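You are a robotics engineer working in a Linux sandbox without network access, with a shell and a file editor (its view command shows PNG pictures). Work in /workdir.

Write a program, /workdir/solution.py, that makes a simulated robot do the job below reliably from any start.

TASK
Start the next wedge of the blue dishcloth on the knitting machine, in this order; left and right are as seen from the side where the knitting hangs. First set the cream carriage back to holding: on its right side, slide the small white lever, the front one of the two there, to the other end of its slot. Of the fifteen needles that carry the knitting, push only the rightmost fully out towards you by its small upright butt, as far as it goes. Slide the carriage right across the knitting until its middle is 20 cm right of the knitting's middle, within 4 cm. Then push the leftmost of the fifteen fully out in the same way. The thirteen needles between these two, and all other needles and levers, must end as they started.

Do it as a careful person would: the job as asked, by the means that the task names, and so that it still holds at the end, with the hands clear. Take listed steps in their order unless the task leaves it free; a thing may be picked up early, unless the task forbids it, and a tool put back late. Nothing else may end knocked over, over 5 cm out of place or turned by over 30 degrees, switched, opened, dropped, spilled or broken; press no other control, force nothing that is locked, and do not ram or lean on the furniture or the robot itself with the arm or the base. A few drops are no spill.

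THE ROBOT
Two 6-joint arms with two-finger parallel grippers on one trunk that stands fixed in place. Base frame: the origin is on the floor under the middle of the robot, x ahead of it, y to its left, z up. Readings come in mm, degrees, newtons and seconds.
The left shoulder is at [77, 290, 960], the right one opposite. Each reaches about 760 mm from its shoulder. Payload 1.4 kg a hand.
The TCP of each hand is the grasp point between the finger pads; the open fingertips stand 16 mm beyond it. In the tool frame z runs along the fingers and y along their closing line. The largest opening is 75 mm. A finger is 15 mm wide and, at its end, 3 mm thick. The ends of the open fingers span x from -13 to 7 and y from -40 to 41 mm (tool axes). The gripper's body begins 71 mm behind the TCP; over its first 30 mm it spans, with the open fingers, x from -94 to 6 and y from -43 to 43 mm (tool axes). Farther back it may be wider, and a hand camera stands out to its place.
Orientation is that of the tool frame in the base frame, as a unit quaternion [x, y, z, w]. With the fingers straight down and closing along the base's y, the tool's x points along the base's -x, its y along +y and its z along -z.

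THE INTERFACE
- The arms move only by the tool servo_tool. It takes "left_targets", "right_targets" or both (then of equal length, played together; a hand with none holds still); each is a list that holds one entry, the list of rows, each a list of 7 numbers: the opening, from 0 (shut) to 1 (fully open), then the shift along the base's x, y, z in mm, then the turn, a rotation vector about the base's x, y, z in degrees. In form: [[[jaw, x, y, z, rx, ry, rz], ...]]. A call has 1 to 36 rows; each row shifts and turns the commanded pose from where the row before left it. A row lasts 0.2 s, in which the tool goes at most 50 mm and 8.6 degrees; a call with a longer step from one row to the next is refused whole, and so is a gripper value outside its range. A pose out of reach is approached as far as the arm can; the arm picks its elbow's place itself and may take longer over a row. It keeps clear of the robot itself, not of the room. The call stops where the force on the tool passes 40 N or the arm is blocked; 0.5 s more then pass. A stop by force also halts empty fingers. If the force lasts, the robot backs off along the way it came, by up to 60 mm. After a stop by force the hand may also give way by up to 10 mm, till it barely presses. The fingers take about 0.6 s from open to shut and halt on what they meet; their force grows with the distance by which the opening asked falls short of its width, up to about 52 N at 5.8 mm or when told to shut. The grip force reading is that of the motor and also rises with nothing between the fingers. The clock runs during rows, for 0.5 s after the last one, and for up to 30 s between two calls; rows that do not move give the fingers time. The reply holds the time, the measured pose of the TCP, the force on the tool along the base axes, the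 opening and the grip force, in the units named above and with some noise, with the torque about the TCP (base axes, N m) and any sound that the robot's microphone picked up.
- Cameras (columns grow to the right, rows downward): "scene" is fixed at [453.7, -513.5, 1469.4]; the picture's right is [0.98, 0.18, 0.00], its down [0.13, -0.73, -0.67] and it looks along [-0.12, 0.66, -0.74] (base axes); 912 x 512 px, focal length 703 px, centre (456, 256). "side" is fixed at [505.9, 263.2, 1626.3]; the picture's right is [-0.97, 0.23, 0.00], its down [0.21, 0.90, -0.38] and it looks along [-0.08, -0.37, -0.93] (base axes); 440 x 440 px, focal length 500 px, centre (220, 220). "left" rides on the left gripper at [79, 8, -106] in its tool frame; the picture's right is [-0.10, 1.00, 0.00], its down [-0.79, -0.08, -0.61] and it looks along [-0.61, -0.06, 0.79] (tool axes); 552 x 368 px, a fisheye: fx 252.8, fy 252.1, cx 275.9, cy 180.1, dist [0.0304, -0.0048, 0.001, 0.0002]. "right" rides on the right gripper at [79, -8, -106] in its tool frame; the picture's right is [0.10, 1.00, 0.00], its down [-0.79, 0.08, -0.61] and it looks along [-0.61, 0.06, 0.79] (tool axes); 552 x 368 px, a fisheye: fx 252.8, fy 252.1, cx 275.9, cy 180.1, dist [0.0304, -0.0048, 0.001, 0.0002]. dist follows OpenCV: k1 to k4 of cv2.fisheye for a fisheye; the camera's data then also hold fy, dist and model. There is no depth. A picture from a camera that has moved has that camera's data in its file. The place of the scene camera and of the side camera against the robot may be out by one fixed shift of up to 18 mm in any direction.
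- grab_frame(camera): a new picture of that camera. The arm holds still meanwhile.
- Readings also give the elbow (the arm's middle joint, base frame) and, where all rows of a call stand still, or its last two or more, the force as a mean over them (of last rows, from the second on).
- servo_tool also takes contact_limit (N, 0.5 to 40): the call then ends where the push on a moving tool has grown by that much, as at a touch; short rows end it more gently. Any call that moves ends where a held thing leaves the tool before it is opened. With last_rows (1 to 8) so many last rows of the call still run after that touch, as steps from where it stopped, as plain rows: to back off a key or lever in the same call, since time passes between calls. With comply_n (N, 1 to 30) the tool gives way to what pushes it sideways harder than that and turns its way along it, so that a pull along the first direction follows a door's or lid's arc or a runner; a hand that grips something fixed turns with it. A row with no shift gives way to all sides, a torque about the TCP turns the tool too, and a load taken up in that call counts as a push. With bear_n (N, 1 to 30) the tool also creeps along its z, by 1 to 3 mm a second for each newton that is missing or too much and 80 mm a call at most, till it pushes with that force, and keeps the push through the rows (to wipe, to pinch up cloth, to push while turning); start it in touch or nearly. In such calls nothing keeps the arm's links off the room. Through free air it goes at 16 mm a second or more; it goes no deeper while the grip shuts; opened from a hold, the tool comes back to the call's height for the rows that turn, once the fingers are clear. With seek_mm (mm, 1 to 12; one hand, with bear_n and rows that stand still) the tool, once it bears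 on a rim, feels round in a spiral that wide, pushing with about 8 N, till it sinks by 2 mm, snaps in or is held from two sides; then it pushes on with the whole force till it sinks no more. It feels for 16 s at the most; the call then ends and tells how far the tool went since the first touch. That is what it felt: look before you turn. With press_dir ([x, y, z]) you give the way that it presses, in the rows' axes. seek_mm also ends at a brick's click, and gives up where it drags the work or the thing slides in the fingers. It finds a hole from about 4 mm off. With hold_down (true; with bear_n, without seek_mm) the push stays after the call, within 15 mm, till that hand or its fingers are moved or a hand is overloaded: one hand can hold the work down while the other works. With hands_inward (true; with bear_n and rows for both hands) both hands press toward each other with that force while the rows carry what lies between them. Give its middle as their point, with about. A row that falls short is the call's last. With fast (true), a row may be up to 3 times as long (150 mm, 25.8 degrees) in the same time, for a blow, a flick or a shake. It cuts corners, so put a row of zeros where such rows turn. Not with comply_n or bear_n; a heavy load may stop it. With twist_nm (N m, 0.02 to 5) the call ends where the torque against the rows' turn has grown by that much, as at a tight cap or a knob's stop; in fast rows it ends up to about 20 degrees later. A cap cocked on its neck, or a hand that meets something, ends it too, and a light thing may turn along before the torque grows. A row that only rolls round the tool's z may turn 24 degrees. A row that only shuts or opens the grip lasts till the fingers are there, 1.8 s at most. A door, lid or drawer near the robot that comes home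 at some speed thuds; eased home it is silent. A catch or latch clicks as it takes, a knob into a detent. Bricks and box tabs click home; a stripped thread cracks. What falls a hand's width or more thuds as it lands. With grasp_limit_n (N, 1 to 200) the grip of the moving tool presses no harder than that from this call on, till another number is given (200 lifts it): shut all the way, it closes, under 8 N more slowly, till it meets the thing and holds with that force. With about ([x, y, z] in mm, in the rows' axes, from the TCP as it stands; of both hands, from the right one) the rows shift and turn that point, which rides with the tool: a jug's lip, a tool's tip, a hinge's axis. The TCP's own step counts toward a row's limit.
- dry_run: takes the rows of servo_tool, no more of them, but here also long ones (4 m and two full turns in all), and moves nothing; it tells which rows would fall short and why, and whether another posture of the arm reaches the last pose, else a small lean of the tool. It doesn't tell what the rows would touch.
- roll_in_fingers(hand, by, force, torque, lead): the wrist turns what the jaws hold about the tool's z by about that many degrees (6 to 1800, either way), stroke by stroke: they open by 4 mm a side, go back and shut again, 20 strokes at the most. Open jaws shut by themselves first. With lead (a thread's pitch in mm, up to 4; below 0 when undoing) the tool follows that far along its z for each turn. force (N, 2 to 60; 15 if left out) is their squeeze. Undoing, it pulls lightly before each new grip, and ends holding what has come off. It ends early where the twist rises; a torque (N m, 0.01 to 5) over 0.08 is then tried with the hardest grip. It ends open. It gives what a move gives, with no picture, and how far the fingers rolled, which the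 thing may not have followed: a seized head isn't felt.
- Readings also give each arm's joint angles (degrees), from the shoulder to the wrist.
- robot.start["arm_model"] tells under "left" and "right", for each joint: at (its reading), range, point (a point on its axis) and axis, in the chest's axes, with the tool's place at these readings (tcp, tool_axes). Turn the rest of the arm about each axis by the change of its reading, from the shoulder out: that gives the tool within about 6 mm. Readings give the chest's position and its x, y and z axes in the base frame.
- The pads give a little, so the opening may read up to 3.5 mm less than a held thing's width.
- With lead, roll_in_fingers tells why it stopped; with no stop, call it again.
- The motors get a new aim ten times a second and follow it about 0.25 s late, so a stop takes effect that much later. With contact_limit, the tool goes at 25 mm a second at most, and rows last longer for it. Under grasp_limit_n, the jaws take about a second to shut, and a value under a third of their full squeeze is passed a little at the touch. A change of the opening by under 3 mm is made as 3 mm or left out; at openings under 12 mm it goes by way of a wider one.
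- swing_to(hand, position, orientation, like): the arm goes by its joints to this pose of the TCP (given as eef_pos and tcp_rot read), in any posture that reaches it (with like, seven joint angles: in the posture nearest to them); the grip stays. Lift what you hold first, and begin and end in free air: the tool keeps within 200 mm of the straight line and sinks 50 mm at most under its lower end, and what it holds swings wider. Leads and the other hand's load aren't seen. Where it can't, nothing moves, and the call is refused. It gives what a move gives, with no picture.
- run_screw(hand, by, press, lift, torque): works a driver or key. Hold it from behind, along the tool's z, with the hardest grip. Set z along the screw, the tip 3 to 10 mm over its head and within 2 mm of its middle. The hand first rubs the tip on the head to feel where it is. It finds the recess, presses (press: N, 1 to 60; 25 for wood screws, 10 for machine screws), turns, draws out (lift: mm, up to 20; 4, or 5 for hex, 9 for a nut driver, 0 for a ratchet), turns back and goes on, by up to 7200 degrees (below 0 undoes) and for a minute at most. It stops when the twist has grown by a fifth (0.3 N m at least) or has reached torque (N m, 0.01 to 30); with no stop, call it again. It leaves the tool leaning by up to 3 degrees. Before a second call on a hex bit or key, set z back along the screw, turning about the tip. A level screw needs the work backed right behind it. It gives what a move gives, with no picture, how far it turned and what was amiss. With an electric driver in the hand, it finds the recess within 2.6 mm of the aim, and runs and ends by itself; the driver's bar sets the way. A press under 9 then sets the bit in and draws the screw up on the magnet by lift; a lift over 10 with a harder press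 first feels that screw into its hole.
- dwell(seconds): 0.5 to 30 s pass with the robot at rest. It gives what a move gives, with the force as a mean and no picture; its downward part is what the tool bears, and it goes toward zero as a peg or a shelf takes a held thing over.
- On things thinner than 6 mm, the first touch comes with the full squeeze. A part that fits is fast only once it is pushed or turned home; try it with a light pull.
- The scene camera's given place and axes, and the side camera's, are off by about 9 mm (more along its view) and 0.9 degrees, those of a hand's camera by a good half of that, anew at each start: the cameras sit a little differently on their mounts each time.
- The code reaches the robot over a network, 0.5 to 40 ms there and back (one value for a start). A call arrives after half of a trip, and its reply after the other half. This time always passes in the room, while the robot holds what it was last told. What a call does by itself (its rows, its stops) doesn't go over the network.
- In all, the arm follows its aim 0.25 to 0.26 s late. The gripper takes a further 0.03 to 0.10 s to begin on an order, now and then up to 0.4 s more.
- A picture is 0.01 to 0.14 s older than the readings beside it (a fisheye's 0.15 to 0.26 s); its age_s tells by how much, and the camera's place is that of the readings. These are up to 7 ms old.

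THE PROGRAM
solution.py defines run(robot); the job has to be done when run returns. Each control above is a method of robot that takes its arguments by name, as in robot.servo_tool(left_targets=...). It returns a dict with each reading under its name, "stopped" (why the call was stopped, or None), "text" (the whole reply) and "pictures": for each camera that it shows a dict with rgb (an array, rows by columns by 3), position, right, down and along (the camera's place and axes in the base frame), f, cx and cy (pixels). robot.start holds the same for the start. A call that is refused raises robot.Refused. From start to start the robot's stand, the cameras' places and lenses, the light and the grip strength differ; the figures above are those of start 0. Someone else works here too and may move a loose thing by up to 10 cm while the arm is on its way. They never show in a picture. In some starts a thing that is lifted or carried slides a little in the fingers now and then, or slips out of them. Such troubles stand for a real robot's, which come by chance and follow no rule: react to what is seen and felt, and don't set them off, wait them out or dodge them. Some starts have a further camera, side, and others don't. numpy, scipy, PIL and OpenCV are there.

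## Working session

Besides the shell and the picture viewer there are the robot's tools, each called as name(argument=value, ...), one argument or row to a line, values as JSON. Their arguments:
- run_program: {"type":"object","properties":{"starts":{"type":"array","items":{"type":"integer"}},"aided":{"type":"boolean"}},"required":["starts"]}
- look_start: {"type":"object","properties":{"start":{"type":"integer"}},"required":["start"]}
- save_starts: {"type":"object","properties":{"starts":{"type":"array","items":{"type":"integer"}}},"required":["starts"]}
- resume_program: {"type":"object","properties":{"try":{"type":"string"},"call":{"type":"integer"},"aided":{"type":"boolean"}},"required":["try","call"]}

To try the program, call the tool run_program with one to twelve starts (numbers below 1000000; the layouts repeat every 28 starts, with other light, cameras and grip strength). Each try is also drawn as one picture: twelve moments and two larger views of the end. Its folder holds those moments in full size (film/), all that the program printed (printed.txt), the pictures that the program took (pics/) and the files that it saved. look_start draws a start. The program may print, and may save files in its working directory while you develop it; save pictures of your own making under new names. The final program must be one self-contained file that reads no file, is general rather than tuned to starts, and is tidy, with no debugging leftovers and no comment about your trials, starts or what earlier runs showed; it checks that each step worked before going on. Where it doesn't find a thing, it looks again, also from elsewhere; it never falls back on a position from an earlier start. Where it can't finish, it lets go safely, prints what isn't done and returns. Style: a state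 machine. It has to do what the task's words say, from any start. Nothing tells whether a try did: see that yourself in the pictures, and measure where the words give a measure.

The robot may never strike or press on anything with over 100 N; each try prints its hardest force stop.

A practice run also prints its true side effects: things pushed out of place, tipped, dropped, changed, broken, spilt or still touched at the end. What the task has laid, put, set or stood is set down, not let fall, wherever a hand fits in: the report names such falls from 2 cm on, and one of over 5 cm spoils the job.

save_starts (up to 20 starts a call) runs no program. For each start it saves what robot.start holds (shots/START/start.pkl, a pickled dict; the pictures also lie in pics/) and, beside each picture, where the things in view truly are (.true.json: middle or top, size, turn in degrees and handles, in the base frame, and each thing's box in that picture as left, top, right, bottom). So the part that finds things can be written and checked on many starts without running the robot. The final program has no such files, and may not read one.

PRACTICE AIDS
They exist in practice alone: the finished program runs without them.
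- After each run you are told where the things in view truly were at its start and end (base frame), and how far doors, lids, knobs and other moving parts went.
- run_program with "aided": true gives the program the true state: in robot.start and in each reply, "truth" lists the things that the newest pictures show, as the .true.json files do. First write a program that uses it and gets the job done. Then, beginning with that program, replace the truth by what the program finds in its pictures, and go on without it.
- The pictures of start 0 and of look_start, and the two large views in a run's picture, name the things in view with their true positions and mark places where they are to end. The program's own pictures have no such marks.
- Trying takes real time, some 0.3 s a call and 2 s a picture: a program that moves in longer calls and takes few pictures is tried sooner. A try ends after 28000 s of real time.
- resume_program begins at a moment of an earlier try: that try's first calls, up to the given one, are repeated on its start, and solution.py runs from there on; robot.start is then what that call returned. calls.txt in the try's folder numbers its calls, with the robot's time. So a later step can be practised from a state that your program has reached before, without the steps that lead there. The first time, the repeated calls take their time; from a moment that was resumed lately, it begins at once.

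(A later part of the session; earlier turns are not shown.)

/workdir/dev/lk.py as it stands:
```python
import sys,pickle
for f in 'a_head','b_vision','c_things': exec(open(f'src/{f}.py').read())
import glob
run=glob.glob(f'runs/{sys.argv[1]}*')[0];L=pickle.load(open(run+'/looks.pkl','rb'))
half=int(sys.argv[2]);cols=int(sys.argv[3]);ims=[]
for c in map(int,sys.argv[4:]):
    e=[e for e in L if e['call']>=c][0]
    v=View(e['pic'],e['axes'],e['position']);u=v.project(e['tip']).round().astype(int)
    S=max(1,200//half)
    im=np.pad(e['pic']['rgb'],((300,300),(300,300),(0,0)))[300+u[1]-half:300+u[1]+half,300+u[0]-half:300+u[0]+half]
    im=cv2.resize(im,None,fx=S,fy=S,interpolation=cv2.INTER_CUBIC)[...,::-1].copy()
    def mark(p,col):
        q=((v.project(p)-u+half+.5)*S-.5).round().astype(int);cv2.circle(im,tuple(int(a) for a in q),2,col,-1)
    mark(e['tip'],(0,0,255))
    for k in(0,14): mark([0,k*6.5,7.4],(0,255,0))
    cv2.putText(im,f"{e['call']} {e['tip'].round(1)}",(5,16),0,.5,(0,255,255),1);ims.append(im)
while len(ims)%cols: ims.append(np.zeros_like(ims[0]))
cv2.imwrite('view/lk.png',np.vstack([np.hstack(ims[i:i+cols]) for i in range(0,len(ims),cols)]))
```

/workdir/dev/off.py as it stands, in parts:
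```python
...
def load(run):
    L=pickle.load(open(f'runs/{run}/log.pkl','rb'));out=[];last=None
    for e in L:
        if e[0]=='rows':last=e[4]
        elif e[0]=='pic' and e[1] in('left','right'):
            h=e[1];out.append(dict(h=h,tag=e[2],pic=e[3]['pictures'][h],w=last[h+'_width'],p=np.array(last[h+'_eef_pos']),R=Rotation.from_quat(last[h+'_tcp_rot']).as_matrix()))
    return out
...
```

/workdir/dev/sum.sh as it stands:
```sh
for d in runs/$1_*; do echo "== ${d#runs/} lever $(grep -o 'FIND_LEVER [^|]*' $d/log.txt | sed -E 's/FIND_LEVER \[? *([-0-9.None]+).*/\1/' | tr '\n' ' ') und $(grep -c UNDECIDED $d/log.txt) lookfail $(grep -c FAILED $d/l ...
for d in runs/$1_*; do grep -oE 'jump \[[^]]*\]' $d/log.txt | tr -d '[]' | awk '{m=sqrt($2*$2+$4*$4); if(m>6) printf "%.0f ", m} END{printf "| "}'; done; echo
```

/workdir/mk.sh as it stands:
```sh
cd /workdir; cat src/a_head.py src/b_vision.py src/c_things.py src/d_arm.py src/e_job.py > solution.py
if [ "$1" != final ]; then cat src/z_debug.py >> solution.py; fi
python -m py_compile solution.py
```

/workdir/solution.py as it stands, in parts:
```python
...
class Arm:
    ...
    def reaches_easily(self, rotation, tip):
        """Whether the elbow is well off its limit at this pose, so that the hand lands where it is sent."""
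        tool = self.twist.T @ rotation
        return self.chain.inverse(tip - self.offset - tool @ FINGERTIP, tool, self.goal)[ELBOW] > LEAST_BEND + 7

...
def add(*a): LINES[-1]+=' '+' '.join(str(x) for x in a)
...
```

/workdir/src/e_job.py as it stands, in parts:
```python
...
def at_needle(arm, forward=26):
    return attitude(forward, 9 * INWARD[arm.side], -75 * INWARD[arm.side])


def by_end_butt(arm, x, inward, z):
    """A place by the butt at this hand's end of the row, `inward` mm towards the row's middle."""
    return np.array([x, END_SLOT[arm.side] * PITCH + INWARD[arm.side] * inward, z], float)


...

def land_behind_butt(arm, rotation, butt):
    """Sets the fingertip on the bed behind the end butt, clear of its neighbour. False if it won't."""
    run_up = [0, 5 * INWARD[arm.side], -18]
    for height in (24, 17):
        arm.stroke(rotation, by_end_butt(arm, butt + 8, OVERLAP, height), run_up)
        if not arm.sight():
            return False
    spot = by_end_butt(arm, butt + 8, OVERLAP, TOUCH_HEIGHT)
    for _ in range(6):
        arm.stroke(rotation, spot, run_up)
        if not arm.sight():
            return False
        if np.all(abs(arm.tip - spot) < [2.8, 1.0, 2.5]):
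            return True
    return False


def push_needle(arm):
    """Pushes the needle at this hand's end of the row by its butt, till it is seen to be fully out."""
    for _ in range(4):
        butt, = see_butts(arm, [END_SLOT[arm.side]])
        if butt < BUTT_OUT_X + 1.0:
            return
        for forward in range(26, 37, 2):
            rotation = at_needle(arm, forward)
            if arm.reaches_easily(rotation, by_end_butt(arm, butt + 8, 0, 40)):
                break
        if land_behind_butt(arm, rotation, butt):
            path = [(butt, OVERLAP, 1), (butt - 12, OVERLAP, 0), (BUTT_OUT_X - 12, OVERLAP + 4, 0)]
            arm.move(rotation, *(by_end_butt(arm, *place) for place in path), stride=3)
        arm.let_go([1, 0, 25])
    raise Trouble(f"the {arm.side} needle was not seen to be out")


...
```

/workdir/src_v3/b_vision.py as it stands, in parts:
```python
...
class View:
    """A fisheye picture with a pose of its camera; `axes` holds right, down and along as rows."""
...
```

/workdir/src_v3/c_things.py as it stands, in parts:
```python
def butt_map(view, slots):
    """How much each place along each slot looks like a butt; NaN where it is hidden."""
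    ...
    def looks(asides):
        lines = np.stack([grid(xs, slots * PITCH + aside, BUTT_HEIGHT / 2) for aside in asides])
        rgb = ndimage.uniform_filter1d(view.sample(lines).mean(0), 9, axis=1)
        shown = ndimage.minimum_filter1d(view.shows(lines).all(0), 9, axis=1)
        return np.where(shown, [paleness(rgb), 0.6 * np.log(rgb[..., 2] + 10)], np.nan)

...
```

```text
truly, parts that move: right hold lever slides from 0 (shut) to 13 (open) mm: 13 at the start, -0 to 13 on the way, 0 at the end; first left needle slides from 0 (shut) to 70 (open) mm: 22.2 at the start, 22.2 to 69.5 on the way, 69.5 at the end; carriage slides from -440 (shut) to 440 (open) mm: -276 at the start, -276.1 to 129.6 on the way, 129.6 at the end; fifteenth left needle slides from 0 (shut) to 70 (open) mm: 22.5 at the start, 22.1 to 69.5 on the way, 69.5 at the end; second left needle slides from 0 (shut) to 70 (open) mm: 22.2 at the start, 22.1 to 22.2 on the way, 22.1 at the end; third left needle slides from 0 (shut) to 70 (open) mm: 22.2 at the start, 22.2 to 22.2 on the way, 22.2 at the end; fourth left needle slides from 0 (shut) to 70 (open) mm: 22.2 at the start, 22.2 to 22.2 on the way, 22.2 at the end; fourteenth right needle slides from 0 (shut) to 70 (open) mm: 0 at the start, 0 to 0 on the way, 0 at the end
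The next wedge is started.

start 142212: the program ran to its end; ended at 152 s after 93 calls; force stops 0; side effects: none; picture: runs/030_start142212/film.png
truly, at the start (base frame, mm): right hold lever middle [574.0, 147.0, 805.0], slid to 13.0 (shut 0.0, open 13.0); first left needle middle [583.0, -47.0, 795.0], slid to 22.2 (shut 0.0, open 70.0); carriage middle [544.0, 226.0, 813.0], slid to -276.0 (shut -440.0, open 440.0); fifteenth left needle middle [583.0, 44.0, 795.0], slid to 22.5 (shut 0.0, open 70.0); stitch dial middle [551.0, 226.0, 834.0], turned to 120.0 degrees (shut 0.0, open 240.0); carriage handle middle [587.0, 226.0, 861.0], turned to 0.0 degrees (shut 0.0, open 80.0); knitting middle [507.0, -2.0, 756.0], its own corners [[499.0, 25.0, 718.0], [508.0, -53.0, 745.0], [508.0, -50.0, 781.0], [508.0, 46.0, 781.0]], 20% lying open; right slip lever middle [613.0, 127.0, 816.0], slid to 0.0 (shut 0.0, open 13.0); twenty-seventh left needle middle [606.0, 122.0, 795.0], slid to 0.0 (shut 0.0, open 70.0); twenty-sixth left needle middle [606.0, 116.0, 795.0], slid to 0.0 (shut 0.0, open 70.0); cast-on comb middle [506.0, -30.0, 720.0], turned -90.0 degrees; second left needle middle [583.0, -40.0, 795.0], slid to 22.2 (shut 0.0, open 70.0); twenty-fifth left needle middle [606.0, 109.0, 795.0], slid to 0.0 (shut 0.0, open 70.0); third left needle middle [583.0, -34.0, 795.0], slid to 22.2 (shut 0.0, open 70.0); twenty-fourth left needle middle [606.0, 103.0, 795.0], slid to 0.0 (shut 0.0, open 70.0); fourth left needle middle [583.0, -27.0, 795.0], slid to 22.2 (shut 0.0, open 70.0)
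truly, at the end (base frame, mm): right hold lever middle [587.0, -262.0, 805.0], slid to 0.0 (shut 0.0, open 13.0); first left needle middle [536.0, -47.0, 795.0], slid to 69.4 (shut 0.0, open 70.0); carriage middle [544.0, -184.0, 813.0], slid to 133.7 (shut -440.0, open 440.0); fifteenth left needle middle [536.0, 44.0, 795.0], slid to 69.5 (shut 0.0, open 70.0); fifteenth left needle latch middle [471.0, 44.0, 790.0], turned to 16.3 degrees (shut 14.0, open 172.0); twelfth left needle latch middle [518.0, 25.0, 790.0], turned to 16.4 degrees (shut 14.0, open 172.0); eleventh left needle latch middle [518.0, 18.0, 790.0], turned to 17.0 degrees (shut 14.0, open 172.0); tenth left needle latch middle [518.0, 12.0, 790.0], turned to 17.0 degrees (shut 14.0, open 172.0); ninth left needle latch middle [518.0, 5.0, 790.0], turned to 16.4 degrees (shut 14.0, open 172.0); eighth left needle latch middle [518.0, -1.0, 790.0], turned to 17.0 degrees (shut 14.0, open 172.0); seventh left needle latch middle [518.0, -8.0, 790.0], turned to 17.0 degrees (shut 14.0, open 172.0); sixth left needle latch middle [518.0, -14.0, 790.0], turned to 16.3 degrees (shut 14.0, open 172.0); fifth left needle latch middle [518.0, -21.0, 790.0], turned to 16.4 degrees (shut 14.0, open 172.0); first left needle latch middle [480.0, -47.0, 790.0], turned to 169.5 degrees (shut 14.0, open 172.0); fourth left needle latch middle [518.0, -27.0, 790.0], turned to 16.4 degrees (shut 14.0, open 172.0); twenty-eighth left needle middle [606.0, 129.0, 795.0], slid to 0.0 (shut 0.0, open 70.0)
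truly, parts that move: right hold lever slides from 0 (shut) to 13 (open) mm: 13 at the start, -0 to 13 on the way, 0 at the end; first left needle slides from 0 (shut) to 70 (open) mm: 22.2 at the start, 22.2 to 69.5 on the way, 69.4 at the end; carriage slides from -440 (shut) to 440 (open) mm: -276 at the start, -276.1 to 133.7 on the way, 133.7 at the end; fifteenth left needle slides from 0 (shut) to 70 (open) mm: 22.5 at the start, 22.1 to 69.5 on the way, 69.5 at the end; stitch dial turns from 0 (shut) to 240 (open) degrees: 120 at the start, 120 to 120 on the way, 120 at the end; carriage handle turns from 0 (shut) to 80 (open) degrees: 0 at the start, 0 to 0 on the way, 0 at the end; right slip lever slides from 0 (shut) to 13 (open) mm: 0 at the start, 0 to 0 on the way, 0 at the end; twenty-seventh left needle slides from 0 (shut) to 70 (open) mm: 0 at the start, 0 to 0 on the way, 0 at the end
The next wedge is started.
```

```bash
cd /workdir; sh dev/sum.sh 030
```

```text
== 030_start107808 lever -59. -46.5  und 0 lookfail 0 mountfail 0 carNone 1 nan 0  True right [6.8 0.4 4.7] fw 26  True left [ 8.3 -0.9 4.8] fw 26  pushes 1 z 3.4 0.8 -0.6 -0.9 0.3 
== 030_start118909 lever -59. -46.5  und 0 lookfail 0 mountfail 0 carNone 1 nan 0  True right [9.2 2. 5.9] fw 26  True left [ 7.8 -1.1 5.1] fw 26  pushes 1 z 5.1 6.1 6.5 7.2 8.8 9.7 
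== 030_start120010 lever -63. -49.  und 0 lookfail 0 mountfail 0 carNone 1 nan 0  True right [7.6 1.6 5.1] fw 26  True left [ 7.4 -0.9 4.4] fw 26  pushes 1 z 3.2 2.6 1.4 1.9 2.8 
== 030_start131111 lever -60.5 -46.5  und 0 lookfail 0 mountfail 0 carNone 1 nan 1  True right [8.7 1.2 5.7] fw 26  True left [ 6.9 -1.9 4.1] fw 26  pushes 1 z 7.4 11.2 14.4 18.3 21.3 
== 030_start142212 lever -60. -47.  und 0 lookfail 0 mountfail 0 carNone 1 nan 0  True right [7.7 2.3 4.8] fw 28  True left [ 6.4 -0.9 4.2] fw 32  pushes 1 z 2.7 1. -0.5 -0.8 0. 
== 030_start30101 lever -59. -46.  und 4 lookfail 0 mountfail 0 carNone 1 nan 3  True right [8.2 2.1 6.1] fw 26  True left [ 7.9 -1.1 5. ] fw 26  pushes 1 z 4.5 -0.3 -1.9 -2.6 -1.6 
== 030_start41202 lever -59.5 -47.  und 1 lookfail 0 mountfail 0 carNone 1 nan 1  True right [9.7 0.4 6. ] fw 26  True left [ 8.4 -2.4 5.1] fw 26  pushes 1 z 5.1 6.3 6.3 7.7 9.2 
== 030_start52303 lever -59. -46.5  und 1 lookfail 0 mountfail 0 carNone 1 nan 0  True right [7.4 1.2 5.5] fw 26  True left [ 7.8 -1.4 6.9] fw 26  pushes 1 z 3.6 3.5 3.7 5. 7.7 
== 030_start63404 lever -62.5 -49.5 -49.5  und 0 lookfail 0 mountfail 0 carNone 1 nan 0  True right [7.6 0.8 5. ] fw 26  True left [ 8. -0.7 4.8] fw 26  pushes 1 z 5.7 8.1 9.4 12.5 15.4 
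== 030_start74505 lever -60. -48.  und 1 lookfail 0 mountfail 0 carNone 1 nan 0  True right [8.7 0.5 4.8] fw 26  False left [ 8.5 -2. 5.1] fw 26  True left [ 8.9 -1.1 5. ] fw 26  pushes 1 z 4.6 5.8 6.2 7.4 9. 
== 030_start85606 lever -59.5 -47.  und 0 lookfail 0 mountfail 0 carNone 1 nan 0  True right [9.2 2.2 4.4] fw 26  True left [ 7.7 -1. 5. ] fw 26  pushes 1 z 4.7 5.1 5.9 7.8 9.6 
== 030_start96707 lever -59. -46.5  und 2 lookfail 0 mountfail 0 carNone 1 nan 1  True right [9. 1.3 5.7] fw 26  True left [ 6.7 -0.7 4.7] fw 26  pushes 1 z 4.1 1.6 0.8 1.3 2.9 
12 | 18 6 | 7 | 6 12 | | 17 | 9 7 | 10 | 8 11 | 18 | | 8 9 12 | 
```

```bash
cd /workdir; f() { sed -E 's/ sag \[[^]]*\]//; s/ elb [0-9]+ [0-9]+//' | cut -c1-170; }; sed -n '/to \[-118/,$p' runs/030_start118909/log.txt | f | head -24; echo; sed -n '/to \[-118/,$p' runs/030_start131111/log.txt | f | head -14; echo; grep -E "UNDEC|nan" runs/030_start30101/log.txt runs/030_start74505/log.txt -h | f
```

```text
#67 l to [-118. 360.5 17. ] miss [ 7.4 13. 5.1] F [2 6 2]
#68 l to [-118. 275.1 17. ] miss [7.9 7. 6.1] F [2 4 1]
#69 l to [-118. 189.7 17. ] miss [12.6 11.9 6.5] F [0 6 3]
#70 l to [-118. 104.2 17. ] miss [26.1 22.1 7.2] F [-4 10 6]
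#71 l to [-118. 18.8 17. ] miss [20.7 8. 8.8] F [-3 5 4]
#72 l to [-118. -66.6 17. ] miss [19.2 5.7 9.7] F [-2 6 4]
#73 l to [-98.8 -30.9 42. ] miss [ 0.3 -0.7 -2.3] F [ 2 -3 -2]
#74 l to [-70. 4.1 65. ] miss [ 2.4 0.6 -0.4] F [-2 0 -2] | look [-63.8 7.4 62.9] jump [ 3.8 2.7 -1.7]
FIND_CARRIAGE -54.2 | look [-63.9 7.4 62.9] jump [-0. -0. -0.] sight True -13.0
#77 l to [ 0. 61. 45.] miss [ 2.6 -0.2 -0.4] F [-6 2 0] | look [-0.4 61. 50.3] jump [-3. 0.1 5.7]
BUTT_PLACES [0.6]
#79 l to [ 8.6 94.6 42. ] miss [ 1.8 -0.2 -1.2] F [-1 0 1]
#80 l to [ 8.6 89.6 24. ] miss [ 1. -0.2 -3.1] F [-1 0 1] | look [10.8 91.8 21.1] jump [1.2 2.4 0.2]
#82 l to [ 8.6 94.6 35. ] miss [-0.4 1.3 -4.4] F [ 2 -2 -2]
#83 l to [ 8.6 89.6 17. ] miss [-0.5 -1.1 0.4] F [0 0 2] | look [ 8.2 88.6 17.4] jump [0.1 0.1 0. ]
#85 l to [ 8.6 94.6 23. ] miss [-2. 1.1 -6. ] F [ 4 -2 -2]
#86 l to [ 8.6 89.6 5. ] miss [-0.2 1.6 -0.1] F [-3 2 3] | look [ 8.2 91.2 5. ] jump [-0.1 0.1 0.1]
#88 l to [ 8.6 94.6 23. ] miss [ 1.6 -1.5 0.3] F [ 1 -1 -2]
#89 l to [ 8.6 89.6 5. ] miss [-0.8 0.3 -0.2] F [-3 2 3] | look [ 7.8 89.9 5.1] jump [ 0. -0.1 0.2]
LANDED True left [ 7.8 -1.1 5.1] fw 26
#91 l to [-59.5 85.6 0. ] miss [15.1 0.6 8.7] F [ 5 0 -2]
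#92 l to [-43.4 86.2 33.7] miss [ 3.6 -2. 2.8] F [ 0 0 -1]
#93 l to [ 0. 61. 45.] miss [ 2.7 -0.9 2.2] F [-5 2 0] | look [ 3.5 60.4 46.2] jump [ 0.8 0.4 -1. ]
BUTT_PLACES [-47.4]

#67 l to [-118. 345.7 17. ] miss [ 8.7 11. 7.4] F [4 6 1]
#68 l to [-118. 242.5 17. ] miss [10.6 7.3 11.2] F [2 4 3]
#69 l to [-118. 139.4 17. ] miss [22.3 16.3 14.4] F [-5 7 7]
#70 l to [-118. 36.2 17. ] miss [31.4 19.5 18.3] F [-2 8 6]
#71 l to [-118. -66.9 17. ] miss [24.3 6.6 21.3] F [-3 6 5]
#72 l to [-93.7 -30.3 42. ] miss [ 0.5 1.7 -2.1] F [ 4 -2 -2]
#73 l to [-70. 4.7 65. ] miss [0.6 1.8 2.3] F [-5 1 0] | look [-66.5 8.9 68.2] jump [2.9 2.4 0.9]
FIND_CARRIAGE -51.9 | look [-66.5 8.9 68.2] jump [0. 0. 0.] sight True 6.5
#76 l to [ 0. 61. 45.] miss [3.6 1.3 2.2] F [-6 3 0] | look [-0.8 63.7 50.2] jump [-4.3 1.4 3. ]
BUTT_PLACES [0.1]
#78 l to [ 8.1 94.6 42. ] miss [2.2 0.8 0.3] F [-8 3 0]
#79 l to [ 8.1 89.6 24. ] miss [ 1.4 0.6 -0.6] F [-3 2 1] | look [10.2 92.3 24.5] jump [0.7 2.1 1.1]
#81 l to [ 8.1 94.6 35. ] miss [ -2.2 3.2 -10.6] F [ 1 -1 -2]
#82 l to [ 8.1 89.6 17. ] miss [0.9 0.7 1.7] F [-2 1 1] | look [ 8.9 90.5 18.8] jump [-0.1 0.2 0.1]

BUTT_PLACES [nan]
#34 r to [ 5. 50. 40.] miss [-1.2 1.1 0.2] F [-7 -5 0] | look [ 5.5 54.1 39.7] jump [ 1.7 3.1 -0.4] sight UNDECIDED 0.0
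#80 l to [ 0. 61. 45.] miss [ 2.3 -0.9 0.7] F [-6 1 0] | look [ 4.1 62.7 47.4] jump [1.7 2.6 1.7] sight UNDECIDED 0.0
#82 l to [ 5. 41. 40.] miss [ 2. -0.8 -0.5] F [-6 3 1] | look [ 8.1 42.6 39.1] jump [ 1.1 2.4 -0.3] sight UNDECIDED 0.0
#84 l to [-25. 101. 45.] miss [ 0.1 1.5 -0.3] F [ 4 -1 0] | look [-25.8 100.6 44.9] jump [-0.9 -1.9 0.2] sight UNDECIDED 0.0
BUTT_PLACES [ nan 0.4 0.4 0.4 0.4 0.4 0.4 0.4 0.4 0.4 0.1 0.1 0.1 0.4 -47.2]
BUTT_PLACES [-47.2 0.4 0.4 0.4 0.4 0.4 0.4 0.4 0.4 0.4 0.4 0.1 nan -0.1 -47.4]
#85 l to [ 8.1 89.6 5. ] miss [ 0.5 -0.6 0.4] F [0 1 2] | look [ 8.5 89. 5.1] jump [-0.1 -0. -0.3] sight UNDECIDED 0.0
```

```bash
cd /workdir; printf 'def run(robot):\n    robot.dwell(seconds=0.5)\n' > solution.py; sed -n '64,94p' runs/030_start118909/calls.txt | cut -c1-150
```

```text
64 98.3 s servo_tool
65 100.5 s servo_tool
66 102.8 s servo_tool
67 104.6 s servo_tool
68 107.7 s servo_tool
69 110.8 s servo_tool
70 114.0 s servo_tool
71 117.1 s servo_tool
72 120.3 s servo_tool
73 123.0 s servo_tool
74 124.6 s servo_tool
75 124.6 s grab_frame
76 124.8 s grab_frame
77 127.9 s servo_tool
78 127.9 s grab_frame
79 130.0 s servo_tool
80 132.3 s servo_tool
81 132.3 s grab_frame
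82 133.9 s servo_tool
83 136.3 s servo_tool
84 136.3 s grab_frame
85 137.9 s servo_tool
86 140.2 s servo_tool
87 140.3 s grab_frame
88 142.1 s servo_tool
89 144.4 s servo_tool
90 144.4 s grab_frame
91 150.7 s servo_tool
92 153.0 s servo_tool
93 154.5 s servo_tool
94 154.6 s grab_frame
```

resume_program(
  try="030_start118909",
  call=73,
)

```text
start 118909: the program ran to its end; ended at 124 s after 1 calls; force stops 0; side effects: none; picture: runs/031_start118909/film.png
truly, at the start (base frame, mm): right hold lever middle [524.0, 147.0, 805.0], slid to 13.0 (shut 0.0, open 13.0); first left needle middle [533.0, -47.0, 795.0], slid to 22.2 (shut 0.0, open 70.0); carriage middle [494.0, 226.0, 813.0], slid to -276.0 (shut -440.0, open 440.0); fifteenth left needle middle [533.0, 44.0, 795.0], slid to 22.5 (shut 0.0, open 70.0); stitch dial middle [501.0, 226.0, 834.0], turned to 120.0 degrees (shut 0.0, open 240.0); carriage handle middle [537.0, 226.0, 861.0], turned to 0.0 degrees (shut 0.0, open 80.0); knitting middle [457.0, -2.0, 756.0], its own corners [[449.0, 25.0, 718.0], [458.0, -53.0, 745.0], [458.0, -50.0, 781.0], [458.0, 46.0, 781.0]], 20% lying open; second left needle middle [533.0, -40.0, 795.0], slid to 22.2 (shut 0.0, open 70.0); third left needle middle [533.0, -34.0, 795.0], slid to 22.2 (shut 0.0, open 70.0); fourth left needle middle [533.0, -27.0, 795.0], slid to 22.2 (shut 0.0, open 70.0); fifth left needle middle [533.0, -21.0, 795.0], slid to 22.2 (shut 0.0, open 70.0); sixth left needle middle [533.0, -14.0, 795.0], slid to 22.2 (shut 0.0, open 70.0); seventh left needle middle [533.0, -8.0, 795.0], slid to 22.2 (shut 0.0, open 70.0); eighth left needle middle [533.0, -1.0, 795.0], slid to 22.2 (shut 0.0, open 70.0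); cast-on comb middle [456.0, -30.0, 720.0], turned -90.0 degrees; ninth left needle middle [533.0, 5.0, 795.0], slid to 22.2 (shut 0.0, open 70.0)
truly, at the end (base frame, mm): right hold lever middle [537.0, -281.0, 805.0], slid to 0.0 (shut 0.0, open 13.0); first left needle middle [486.0, -47.0, 795.0], slid to 69.2 (shut 0.0, open 70.0); carriage middle [494.0, -202.0, 813.0], slid to 152.4 (shut -440.0, open 440.0); fifteenth left needle middle [533.0, 44.0, 795.0], slid to 22.1 (shut 0.0, open 70.0); second left needle middle [533.0, -40.0, 795.0], slid to 22.1 (shut 0.0, open 70.0); third left needle middle [533.0, -34.0, 795.0], slid to 22.1 (shut 0.0, open 70.0); left hold lever middle [537.0, -124.0, 805.0], slid to 0.0 (shut 0.0, open 13.0); fourth left needle middle [533.0, -27.0, 795.0], slid to 22.2 (shut 0.0, open 70.0); fifth left needle middle [533.0, -21.0, 795.0], slid to 22.2 (shut 0.0, open 70.0); fourth right needle middle [556.0, -73.0, 795.0], slid to 0.0 (shut 0.0, open 70.0); fifth right needle middle [556.0, -79.0, 795.0], slid to 0.0 (shut 0.0, open 70.0); third right needle middle [556.0, -66.0, 795.0], slid to 0.0 (shut 0.0, open 70.0); sixth right needle middle [556.0, -86.0, 795.0], slid to 0.0 (shut 0.0, open 70.0); second right needle middle [556.0, -60.0, 795.0], slid to 0.0 (shut 0.0, open 70.0); seventh right needle middle [556.0, -92.0, 795.0], slid to 0.0 (shut 0.0, open 70.0); first right needle middle [556.0, -53.0, 795.0], slid to 0.0 (shut 0.0, open 70.0)
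truly, parts that move: right hold lever slides from 0 (shut) to 13 (open) mm: 13 at the start, -0 to 13 on the way, 0 at the end; first left needle slides from 0 (shut) to 70 (open) mm: 22.2 at the start, 22.2 to 69.5 on the way, 69.2 at the end; carriage slides from -440 (shut) to 440 (open) mm: -276 at the start, -276.2 to 152.4 on the way, 152.4 at the end; fifteenth left needle slides from 0 (shut) to 70 (open) mm: 22.5 at the start, 19.6 to 36.7 on the way, 22.1 at the end; stitch dial turns from 0 (shut) to 240 (open) degrees: 120 at the start, 120 to 120 on the way, 120 at the end; carriage handle turns from 0 (shut) to 80 (open) degrees: 0 at the start, 0 to 0 on the way, 0 at the end; second left needle slides from 0 (shut) to 70 (open) mm: 22.2 at the start, 22.1 to 22.2 on the way, 22.1 at the end; third left needle slides from 0 (shut) to 70 (open) mm: 22.2 at the start, 22.1 to 22.2 on the way, 22.1 at the end
```

resume_program(
  try="030_start118909",
  call=69,
)

```text
start 118909: the program ran to its end; ended at 112 s after 1 calls; force stops 0; side effects: needle L14 was changed; carriage is still touched; picture: runs/032_start118909/film.png
truly, at the start (base frame, mm): right hold lever middle [524.0, 147.0, 805.0], slid to 13.0 (shut 0.0, open 13.0); first left needle middle [533.0, -47.0, 795.0], slid to 22.2 (shut 0.0, open 70.0); carriage middle [494.0, 226.0, 813.0], slid to -276.0 (shut -440.0, open 440.0); fifteenth left needle middle [533.0, 44.0, 795.0], slid to 22.5 (shut 0.0, open 70.0); stitch dial middle [501.0, 226.0, 834.0], turned to 120.0 degrees (shut 0.0, open 240.0); carriage handle middle [537.0, 226.0, 861.0], turned to 0.0 degrees (shut 0.0, open 80.0); knitting middle [457.0, -2.0, 756.0], its own corners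 [[449.0, 25.0, 718.0], [458.0, -53.0, 745.0], [458.0, -50.0, 781.0], [458.0, 46.0, 781.0]], 20% lying open; second left needle middle [533.0, -40.0, 795.0], slid to 22.2 (shut 0.0, open 70.0); third left needle middle [533.0, -34.0, 795.0], slid to 22.2 (shut 0.0, open 70.0); fourth left needle middle [533.0, -27.0, 795.0], slid to 22.2 (shut 0.0, open 70.0); fifth left needle middle [533.0, -21.0, 795.0], slid to 22.2 (shut 0.0, open 70.0); sixth left needle middle [533.0, -14.0, 795.0], slid to 22.2 (shut 0.0, open 70.0); seventh left needle middle [533.0, -8.0, 795.0], slid to 22.2 (shut 0.0, open 70.0); eighth left needle middle [533.0, -1.0, 795.0], slid to 22.2 (shut 0.0, open 70.0); cast-on comb middle [456.0, -30.0, 720.0], turned -90.0 degrees; ninth left needle middle [533.0, 5.0, 795.0], slid to 22.2 (shut 0.0, open 70.0)
truly, at the end (base frame, mm): right hold lever middle [537.0, -24.0, 805.0], slid to 0.0 (shut 0.0, open 13.0); first left needle middle [486.0, -47.0, 795.0], slid to 69.2 (shut 0.0, open 70.0); carriage middle [494.0, 54.0, 813.0], slid to -104.4 (shut -440.0, open 440.0); fifteenth left needle middle [519.0, 44.0, 795.0], slid to 36.8 (shut 0.0, open 70.0); stitch dial middle [501.0, 54.0, 834.0], turned to 120.0 degrees (shut 0.0, open 240.0); carriage handle middle [537.0, 54.0, 861.0], turned to 0.0 degrees (shut 0.0, open 80.0); fourteenth left needle middle [525.0, 38.0, 795.0], slid to 30.3 (shut 0.0, open 70.0); thirteenth left needle middle [532.0, 31.0, 795.0], slid to 23.8 (shut 0.0, open 70.0); twelfth left needle middle [533.0, 25.0, 795.0], slid to 22.2 (shut 0.0, open 70.0); eleventh left needle middle [533.0, 18.0, 795.0], slid to 22.2 (shut 0.0, open 70.0); tenth left needle middle [533.0, 12.0, 795.0], slid to 22.2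 (shut 0.0, open 70.0); ninth left needle middle [533.0, 5.0, 795.0], slid to 22.2 (shut 0.0, open 70.0); eighth left needle middle [533.0, -1.0, 795.0], slid to 22.2 (shut 0.0, open 70.0); knitting middle [457.0, -2.0, 756.0], its own corners [[449.0, 25.0, 718.0], [458.0, -53.0, 745.0], [458.0, -50.0, 781.0], [458.0, 46.0, 781.0]], 20% lying open; seventh left needle middle [533.0, -8.0, 795.0], slid to 22.2 (shut 0.0, open 70.0); sixth left needle middle [533.0, -14.0, 795.0], slid to 22.2 (shut 0.0, open 70.0)
truly, parts that move: right hold lever slides from 0 (shut) to 13 (open) mm: 13 at the start, -0 to 13 on the way, 0 at the end; first left needle slides from 0 (shut) to 70 (open) mm: 22.2 at the start, 22.2 to 69.5 on the way, 69.2 at the end; carriage slides from -440 (shut) to 440 (open) mm: -276 at the start, -276.2 to -104.4 on the way, -104.4 at the end; fifteenth left needle slides from 0 (shut) to 70 (open) mm: 22.5 at the start, 22.5 to 36.8 on the way, 36.8 at the end; stitch dial turns from 0 (shut) to 240 (open) degrees: 120 at the start, 120 to 120 on the way, 120 at the end; carriage handle turns from 0 (shut) to 80 (open) degrees: 0 at the start, 0 to 0 on the way, 0 at the end; second left needle slides from 0 (shut) to 70 (open) mm: 22.2 at the start, 22.2 to 22.2 on the way, 22.2 at the end; third left needle slides from 0 (shut) to 70 (open) mm: 22.2 at the start, 22.2 to 22.2 on the way, 22.2 at the end
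```

```bash
cd /workdir; sh mk.sh; cat > dev/und.py <<'EOF'
import sys,pickle,glob
for f in 'a_head','b_vision','c_things': exec(open(f'src/{f}.py').read())
np.set_printoptions(precision=2,suppress=True,linewidth=220)
L=pickle.load(open(glob.glob(f'runs/{sys.argv[1]}*')[0]+'/looks.pkl','rb'))
for c in map(int,sys.argv[2:]):
    e=[e for e in L if e['call']>=c][0]
    v=View(e['pic'],e['axes'],e['position'],e['mask'])
    xs,b=butt_map(v,np.arange(-2,17));m=np.where(np.isnan(b).all(1),np.nan,np.nan_to_num(b,nan=-9).max(1))
    print(e['call'],e['tip'].round(1),' '.join('%3.0f'%(100*a) for a in m))
EOF
python dev/und.py 030_start30101 33 35 37 81 83 85 87;python dev/und.py 030_start74505 80 83 86; python dev/lk.py 030_start30101 130 3 33 81 85
```

```text
33 [ 0.1 34.6 49.5]   7   4  12  21  21  22  20  19  21  19  22  20  30  34  35  34  27  -6  -7
35 [ 5.5 54.1 39.7]   9   7   6   6   7   5  23  20  19  21  22  22  20  30  32  33  31  32  -8
37 [-29.  -11.9  44.8]  -5  -5  22  26  25  26  26  28  23  27  29  27  35  34  29  32 nan nan nan
81 [ 4.1 62.7 47.4] nan -12 -15   9  25  26  23  24  23  25  23  24  17  23  27  28  26   7   6
83 [ 8.1 42.6 39.1] -13  -5  -2  26  27  25  21  18  21  21  22  23  21  23   6   3  25  19  19
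85 [-25.8 100.6  44.9] nan nan nan nan nan nan  24  25  25  23  24  25  29  32  29  21  15  11  -8
87 [-2.6 74.2 54.6] nan nan nan  25  21  22  22  25  25  26  27  22  30  29  28  24  26   2   3
80 [ 9.6 92.4 22.6] nan nan nan nan  26  24  21  22  23  24  24  20  30  33  27  32  31   5   7
83 [ 6.6 90.1 14.5] nan nan nan  20  27  22  26  24  23  25  22  19  32  31  32  39  28   7   7
86 [ 8.5 89.   5.1] nan nan nan  21  26  23  27  24  27  27  21  18  25  31  35  39  34   7   5
```

View /workdir/view/lk.png

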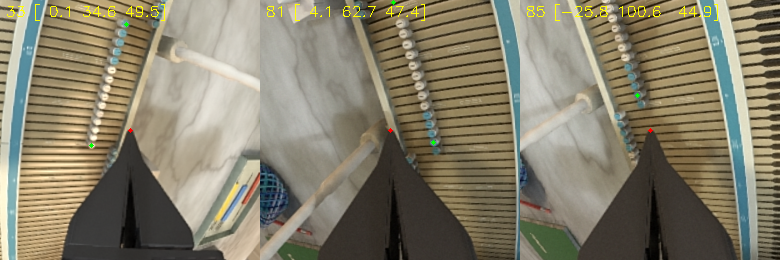

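```bash
cd /workdir; python - <<'EOF'
p='src/e_job.py';s=open(p).read()
old='''        for forward in range(26, 37, 2):
            rotation = at_needle(arm, forward)
            if arm.reaches_easily(rotation, by_end_butt(arm, butt + 8, 0, 40)):
                break
'''
assert old in s
s=s.replace(old,'''        rotation = landing_attitude(arm, butt)
''')
s=s.replace('''def land_behind_butt(''','''def landing_attitude(arm, butt):
    """The attitude for pushing a needle, tipped further forward where the arm would be too stretched."""
    for forward in range(26, 37, 2):
        rotation = at_needle(arm, forward)
        if arm.reaches_easily(rotation, by_end_butt(arm, butt + 8, 0, 40)):
            break
    return rotation


def land_behind_butt(''')
open(p,'w').write(s)
EOF
sh mk.sh; sed -i 's/for forward in range(26, 37, 2)/for forward in [36]/' solution.py; grep -n "for forward" solution.py
```

```text
610:    for forward in [36]:
```

run_program(
  starts=[1400,63404,30101],
)

```text
start 1400: the program ran to its end; ended at 165 s after 99 calls; force stops 0; side effects: none; picture: runs/033_start1400/film.png
truly, at the start (base frame, mm): right hold lever middle [574.0, 147.0, 805.0], slid to 13.0 (shut 0.0, open 13.0); carriage middle [544.0, 226.0, 813.0], slid to -276.0 (shut -440.0, open 440.0); knitting middle [507.0, -2.0, 756.0], its own corners [[499.0, 25.0, 718.0], [508.0, -53.0, 745.0], [508.0, -50.0, 781.0], [508.0, 46.0, 781.0]], 20% lying open; cast-on comb middle [506.0, -30.0, 720.0], turned -90.0 degrees; fourteenth right needle middle [606.0, -138.0, 795.0], slid to 0.0 (shut 0.0, open 70.0); comb's hanging weight middle [508.0, -35.0, 668.0], turned -99.0 degrees; tens knob middle [676.0, -97.0, 820.0], turned to 72.0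 degrees (shut 0.0, open 360.0); units knob middle [676.0, -113.0, 820.0], turned to 324.0 degrees (shut 0.0, open 360.0); hundreds knob middle [676.0, -80.0, 820.0], turned to 0.0 degrees (shut 0.0, open 360.0); counter trip lever middle [676.0, -140.0, 813.0], turned to 0.0 degrees (shut 0.0, open 62.0); twenty-sixth left needle middle [606.0, 116.0, 795.0], slid to 0.0 (shut 0.0, open 70.0); twenty-seventh left needle middle [606.0, 122.0, 795.0], slid to 0.0 (shut 0.0, open 70.0); yarn over the mast middle [631.0, 35.0, 1200.0]; stitch dial middle [551.0, 226.0, 834.0], turned to 120.0 degrees (shut 0.0, open 240.0); sixty-sixth left needle middle [606.0, 376.0, 795.0], slid to 0.0 (shut 0.0, open 70.0); sixty-fifth left needle middle [606.0, 369.0, 795.0], slid to 0.0 (shut 0.0, open 70.0)
truly, at the end (base frame, mm): right hold lever middle [587.0, -267.0, 805.0], slid to 0.0 (shut 0.0, open 13.0); first left needle middle [536.0, -47.0, 795.0], slid to 69.5 (shut 0.0, open 70.0); carriage middle [544.0, -188.0, 813.0], slid to 138.4 (shut -440.0, open 440.0); fifteenth left needle middle [536.0, 44.0, 795.0], slid to 69.5 (shut 0.0, open 70.0); fifteenth left needle latch middle [471.0, 44.0, 790.0], turned to 16.3 degrees (shut 14.0, open 172.0); twelfth left needle latch middle [518.0, 25.0, 790.0], turned to 16.4 degrees (shut 14.0, open 172.0); eleventh left needle latch middle [518.0, 18.0, 790.0], turned to 17.0 degrees (shut 14.0, open 172.0); tenth left needle latch middle [518.0, 12.0, 790.0], turned to 17.0 degrees (shut 14.0, open 172.0); ninth left needle latch middle [518.0, 5.0, 790.0], turned to 16.4 degrees (shut 14.0, open 172.0); eighth left needle latch middle [518.0, -1.0, 790.0], turned to 17.1 degrees (shut 14.0, open 172.0); seventh left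 needle latch middle [518.0, -8.0, 790.0], turned to 17.0 degrees (shut 14.0, open 172.0); sixth left needle latch middle [518.0, -14.0, 790.0], turned to 14.7 degrees (shut 14.0, open 172.0); fifth left needle latch middle [518.0, -21.0, 790.0], turned to 16.3 degrees (shut 14.0, open 172.0); first left needle latch middle [480.0, -47.0, 790.0], turned to 169.5 degrees (shut 14.0, open 172.0); fourth left needle latch middle [518.0, -27.0, 790.0], turned to 16.3 degrees (shut 14.0, open 172.0); knitting middle [507.0, -2.0, 756.0], its own corners [[499.0, 25.0, 718.0], [508.0, -53.0, 745.0], [508.0, -50.0, 781.0], [508.0, 46.0, 781.0]], 20% lying open
truly, parts that move: right hold lever slides from 0 (shut) to 13 (open) mm: 13 at the start, -0 to 13 on the way, 0 at the end; carriage slides from -440 (shut) to 440 (open) mm: -276 at the start, -276.3 to 138.4 on the way, 138.4 at the end; fourteenth right needle slides from 0 (shut) to 70 (open) mm: 0 at the start, 0 to 0 on the way, 0 at the end; tens knob turns from 0 (shut) to 360 (open) degrees: 72 at the start, 72 to 72 on the way, 72 at the end; units knob turns from 0 (shut) to 360 (open) degrees: 324 at the start, 324 to 324 on the way, 324 at the end; hundreds knob turns from 0 (shut) to 360 (open) degrees: 0 at the start, 0 to 0 on the way, 0 at the end; counter trip lever turns from 0 (shut) to 62 (open) degrees: 0 at the start, 0 to 0 on the way, 0 at the end; twenty-sixth left needle slides from 0 (shut) to 70 (open) mm: 0 at the start, 0 to 0 on the way, 0 at the end
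The next wedge is started.

start 63404: the program ran to its end; ended at 177 s after 105 calls; force stops 0; side effects: none; picture: runs/033_start63404/film.png
truly, at the start (base frame, mm): right hold lever middle [574.0, 147.0, 805.0], slid to 13.0 (shut 0.0, open 13.0); first left needle middle [583.0, -47.0, 795.0], slid to 22.2 (shut 0.0, open 70.0); carriage middle [544.0, 226.0, 813.0], slid to -276.0 (shut -440.0, open 440.0); stitch dial middle [551.0, 226.0, 834.0], turned to 120.0 degrees (shut 0.0, open 240.0); carriage handle middle [587.0, 226.0, 861.0], turned to 0.0 degrees (shut 0.0, open 80.0); knitting middle [507.0, -2.0, 756.0], its own corners [[499.0, 25.0, 718.0], [508.0, -53.0, 745.0], [508.0, -50.0, 781.0], [508.0, 46.0, 781.0]], 20% lying open; right slip lever middle [613.0, 127.0, 816.0], slid to 0.0 (shut 0.0, open 13.0); fourteenth left needle middle [583.0, 38.0, 795.0], slid to 22.2 (shut 0.0, open 70.0); thirteenth left needle middle [583.0, 31.0, 795.0], slid to 22.2 (shut 0.0, open 70.0); twenty-fifth left needle middle [606.0, 109.0, 795.0], slid to 0.0 (shut 0.0, open 70.0); twenty-fourth left needle middle [606.0, 103.0, 795.0], slid to 0.0 (shut 0.0, open 70.0); twenty-third left needle middle [606.0, 96.0, 795.0], slid to 0.0 (shut 0.0, open 70.0); twelfth left needle middle [583.0, 25.0, 795.0], slid to 22.2 (shut 0.0, open 70.0); twenty-second left needle middle [606.0, 90.0, 795.0], slid to 0.0 (shut 0.0, open 70.0); twenty-first left needle middle [606.0, 83.0, 795.0], slid to 0.0 (shut 0.0, open 70.0); eleventh left needle middle [583.0, 18.0, 795.0], slid to 22.2 (shut 0.0, open 70.0)
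truly, at the end (base frame, mm): right hold lever middle [587.0, -259.0, 805.0], slid to 0.0 (shut 0.0, open 13.0); first left needle middle [536.0, -47.0, 795.0], slid to 69.5 (shut 0.0, open 70.0); carriage middle [544.0, -180.0, 813.0], slid to 130.2 (shut -440.0, open 440.0); fifteenth left needle middle [536.0, 44.0, 795.0], slid to 69.5 (shut 0.0, open 70.0); fifteenth left needle latch middle [471.0, 44.0, 790.0], turned to 16.2 degrees (shut 14.0, open 172.0); eleventh left needle latch middle [518.0, 18.0, 790.0], turned to 17.0 degrees (shut 14.0, open 172.0); tenth left needle latch middle [518.0, 12.0, 790.0], turned to 17.0 degrees (shut 14.0, open 172.0); ninth left needle latch middle [518.0, 5.0, 790.0], turned to 16.4 degrees (shut 14.0, open 172.0); eighth left needle latch middle [518.0, -1.0, 790.0], turned to 17.2 degrees (shut 14.0, open 172.0); seventh left needle latch middle [518.0, -8.0, 790.0], turned to 17.1 degrees (shut 14.0, open 172.0); sixth left needle latch middle [518.0, -14.0, 790.0], turned to 16.3 degrees (shut 14.0, open 172.0); fifth left needle latch middle [518.0, -21.0, 790.0], turned to 16.4 degrees (shut 14.0, open 172.0); first left needle latch middle [480.0, -47.0, 790.0], turned to 169.6 degrees (shut 14.0, open 172.0); fourth left needle latch middle [518.0, -27.0, 790.0], turned to 16.4 degrees (shut 14.0, open 172.0); knitting middle [507.0, -2.0, 756.0], its own corners [[499.0, 25.0, 718.0], [508.0, -53.0, 745.0], [508.0, -50.0, 781.0], [508.0, 46.0, 781.0]], 20% lying open; third left needle latch middle [518.0, -34.0, 790.0], turned to 16.9 degrees (shut 14.0, open 172.0)
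truly, parts that move: right hold lever slides from 0 (shut) to 13 (open) mm: 13 at the start, -0 to 13 on the way, 0 at the end; first left needle slides from 0 (shut) to 70 (open) mm: 22.2 at the start, 22.2 to 69.5 on the way, 69.5 at the end; carriage slides from -440 (shut) to 440 (open) mm: -276 at the start, -276.3 to 130.2 on the way, 130.2 at the end; stitch dial turns from 0 (shut) to 240 (open) degrees: 120 at the start, 120 to 120 on the way, 120 at the end; carriage handle turns from 0 (shut) to 80 (open) degrees: 0 at the start, 0 to 0 on the way, 0 at the end; right slip lever slides from 0 (shut) to 13 (open) mm: 0 at the start, 0 to 0 on the way, 0 at the end; fourteenth left needle slides from 0 (shut) to 70 (open) mm: 22.2 at the start, 22.2 to 22.2 on the way, 22.2 at the end; thirteenth left needle slides from 0 (shut) to 70 (open) mm: 22.2 at the start, 22.2 to 22.2 on the way, 22.2 at the end
The next wedge is started.

start 30101: the program ran to its end; ended at 175 s after 107 calls; force stops 0; side effects: none; picture: runs/033_start30101/film.png
truly, at the start (base frame, mm): right hold lever middle [524.0, 197.0, 805.0], slid to 13.0 (shut 0.0, open 13.0); first left needle middle [533.0, 3.0, 795.0], slid to 22.2 (shut 0.0, open 70.0); carriage middle [494.0, 276.0, 813.0], slid to -276.0 (shut -440.0, open 440.0); fifteenth left needle middle [533.0, 94.0, 795.0], slid to 22.5 (shut 0.0, open 70.0); stitch dial middle [501.0, 276.0, 834.0], turned to 120.0 degrees (shut 0.0, open 240.0); carriage handle middle [537.0, 276.0, 861.0], turned to 0.0 degrees (shut 0.0, open 80.0); right slip lever middle [563.0, 177.0, 816.0], slid to 0.0 (shut 0.0, open 13.0); left hold lever middle [537.0, 354.0, 805.0], slid to 0.0 (shut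 0.0, open 13.0); twenty-sixth left needle middle [556.0, 166.0, 795.0], slid to 0.0 (shut 0.0, open 70.0); twenty-first left needle middle [556.0, 133.0, 795.0], slid to 0.0 (shut 0.0, open 70.0); twentieth left needle middle [556.0, 127.0, 795.0], slid to 0.0 (shut 0.0, open 70.0); fourteenth left needle middle [533.0, 88.0, 795.0], slid to 22.2 (shut 0.0, open 70.0); nineteenth left needle middle [556.0, 120.0, 795.0], slid to 0.0 (shut 0.0, open 70.0); eighteenth left needle middle [556.0, 114.0, 795.0], slid to 0.0 (shut 0.0, open 70.0); thirteenth left needle middle [533.0, 81.0, 795.0], slid to 22.2 (shut 0.0, open 70.0); seventeenth left needle middle [556.0, 107.0, 795.0], slid to 0.0 (shut 0.0, open 70.0)
truly, at the end (base frame, mm): right hold lever middle [537.0, -222.0, 805.0], slid to 0.0 (shut 0.0, open 13.0); first left needle middle [486.0, 3.0, 795.0], slid to 69.5 (shut 0.0, open 70.0); carriage middle [494.0, -143.0, 813.0], slid to 143.3 (shut -440.0, open 440.0); fifteenth left needle middle [486.0, 94.0, 795.0], slid to 69.5 (shut 0.0, open 70.0); fifteenth left needle latch middle [421.0, 94.0, 790.0], turned to 16.2 degrees (shut 14.0, open 172.0); eleventh left needle latch middle [468.0, 68.0, 790.0], turned to 17.0 degrees (shut 14.0, open 172.0); tenth left needle latch middle [468.0, 62.0, 790.0], turned to 16.9 degrees (shut 14.0, open 172.0); ninth left needle latch middle [468.0, 55.0, 790.0], turned to 16.4 degrees (shut 14.0, open 172.0); eighth left needle latch middle [468.0, 49.0, 790.0], turned to 17.0 degrees (shut 14.0, open 172.0); seventh left needle latch middle [468.0, 42.0, 790.0], turned to 17.0 degrees (shut 14.0, open 172.0); sixth left needle latch middle [468.0, 36.0, 790.0], turned to 16.4 degrees (shut 14.0, open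 172.0); fifth left needle latch middle [468.0, 29.0, 790.0], turned to 16.4 degrees (shut 14.0, open 172.0); fourth left needle latch middle [468.0, 23.0, 790.0], turned to 16.3 degrees (shut 14.0, open 172.0); third left needle latch middle [468.0, 16.0, 790.0], turned to 16.8 degrees (shut 14.0, open 172.0); knitting middle [457.0, 48.0, 756.0], its own corners [[449.0, 75.0, 718.0], [458.0, -3.0, 745.0], [458.0, 0.0, 781.0], [458.0, 96.0, 781.0]], 20% lying open; second left needle latch middle [468.0, 10.0, 790.0], turned to 17.1 degrees (shut 14.0, open 172.0)
truly, parts that move: right hold lever slides from 0 (shut) to 13 (open) mm: 13 at the start, -0 to 13 on the way, 0 at the end; first left needle slides from 0 (shut) to 70 (open) mm: 22.2 at the start, 22.2 to 69.5 on the way, 69.5 at the end; carriage slides from -440 (shut) to 440 (open) mm: -276 at the start, -276.1 to 143.3 on the way, 143.3 at the end; fifteenth left needle slides from 0 (shut) to 70 (open) mm: 22.5 at the start, 22.1 to 69.5 on the way, 69.5 at the end; stitch dial turns from 0 (shut) to 240 (open) degrees: 120 at the start, 120 to 120 on the way, 120 at the end; carriage handle turns from 0 (shut) to 80 (open) degrees: 0 at the start, 0 to 0 on the way, 0 at the end; right slip lever slides from 0 (shut) to 13 (open) mm: 0 at the start, 0 to 0 on the way, 0 at the end; left hold lever slides from 0 (shut) to 13 (open) mm: 0 at the start, 0 to 0 on the way, 0 at the end
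The next wedge is started.
```

```bash
cd /workdir; sh mk.sh final; cp -r src src_v4; awk 'length>120{print FILENAME": "FNR": "length}' solution.py; python -m pyflakes solution.py 2>&1 | head; python - <<'EOF'
import re,ast
s=open('solution.py').read();t=ast.parse(s)
names=set()
for n in ast.walk(t):
    if isinstance(n,(ast.FunctionDef,ast.ClassDef)): names.add(n.name)
for n in t.body:
    if isinstance(n,ast.Assign):
        for x in ast.walk(n.targets[0]):
            if isinstance(x,ast.Name): names.add(x.id)
print('used once:',[n for n in names if len(re.findall(r'\b'+n+r'\b',s))<2])
print(len(s.splitlines()),'lines')
EOF
grep -nE "open\(|pickle|truth|import |print\(" solution.py; grep -n "#" solution.py; md5sum solution.py
```

```text
python3.13: No module named pyflakes
used once: ['push_right_needle', 'set_lever', 'push_left_needle', 'slide_carriage', 'bring_left_hand', 'bring_right_hand', 'find_machine', 'check_row']
805 lines
10:from enum import Enum
12:import cv2
13:import numpy as np
14:from scipy import ndimage
15:from scipy.optimize import least_squares
16:from scipy.spatial.transform import Rotation
795:                print(f"Failed to {state.value}: {trouble}")
801:        print("The hand could not be taken clear:", trouble)
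803:    print("Not done: " + "; ".join(step.value for step in left_undone) if left_undone else "The next wedge is started.")
18:# The make of the machine.
30:# The make of the arm and the hand.
31:ELBOW, LEAST_BEND = 2, 47.0     # the arm is unsteady with a straighter elbow
56:# ------------------------------------------------------------------------------------------- seeing
365:# ------------------------------------------------------------------------------------------- moving
560:# ------------------------------------------------------------------------------------------ the job
568:OVERLAP = 1.4       # how far the finger's edge reaches past the middle of the end butt
569:PUSH_LAG = 12       # how far the soft arm trails its command while it pushes the carriage
570:PUSH_SHARE = 0.98   # a push stops a little short, as the carriage is not brought back
697:        # The top is level, so what the height has changed by is an error of the readings.
d08ae0014c9190e7ee93a75cbc189a74  solution.py
```

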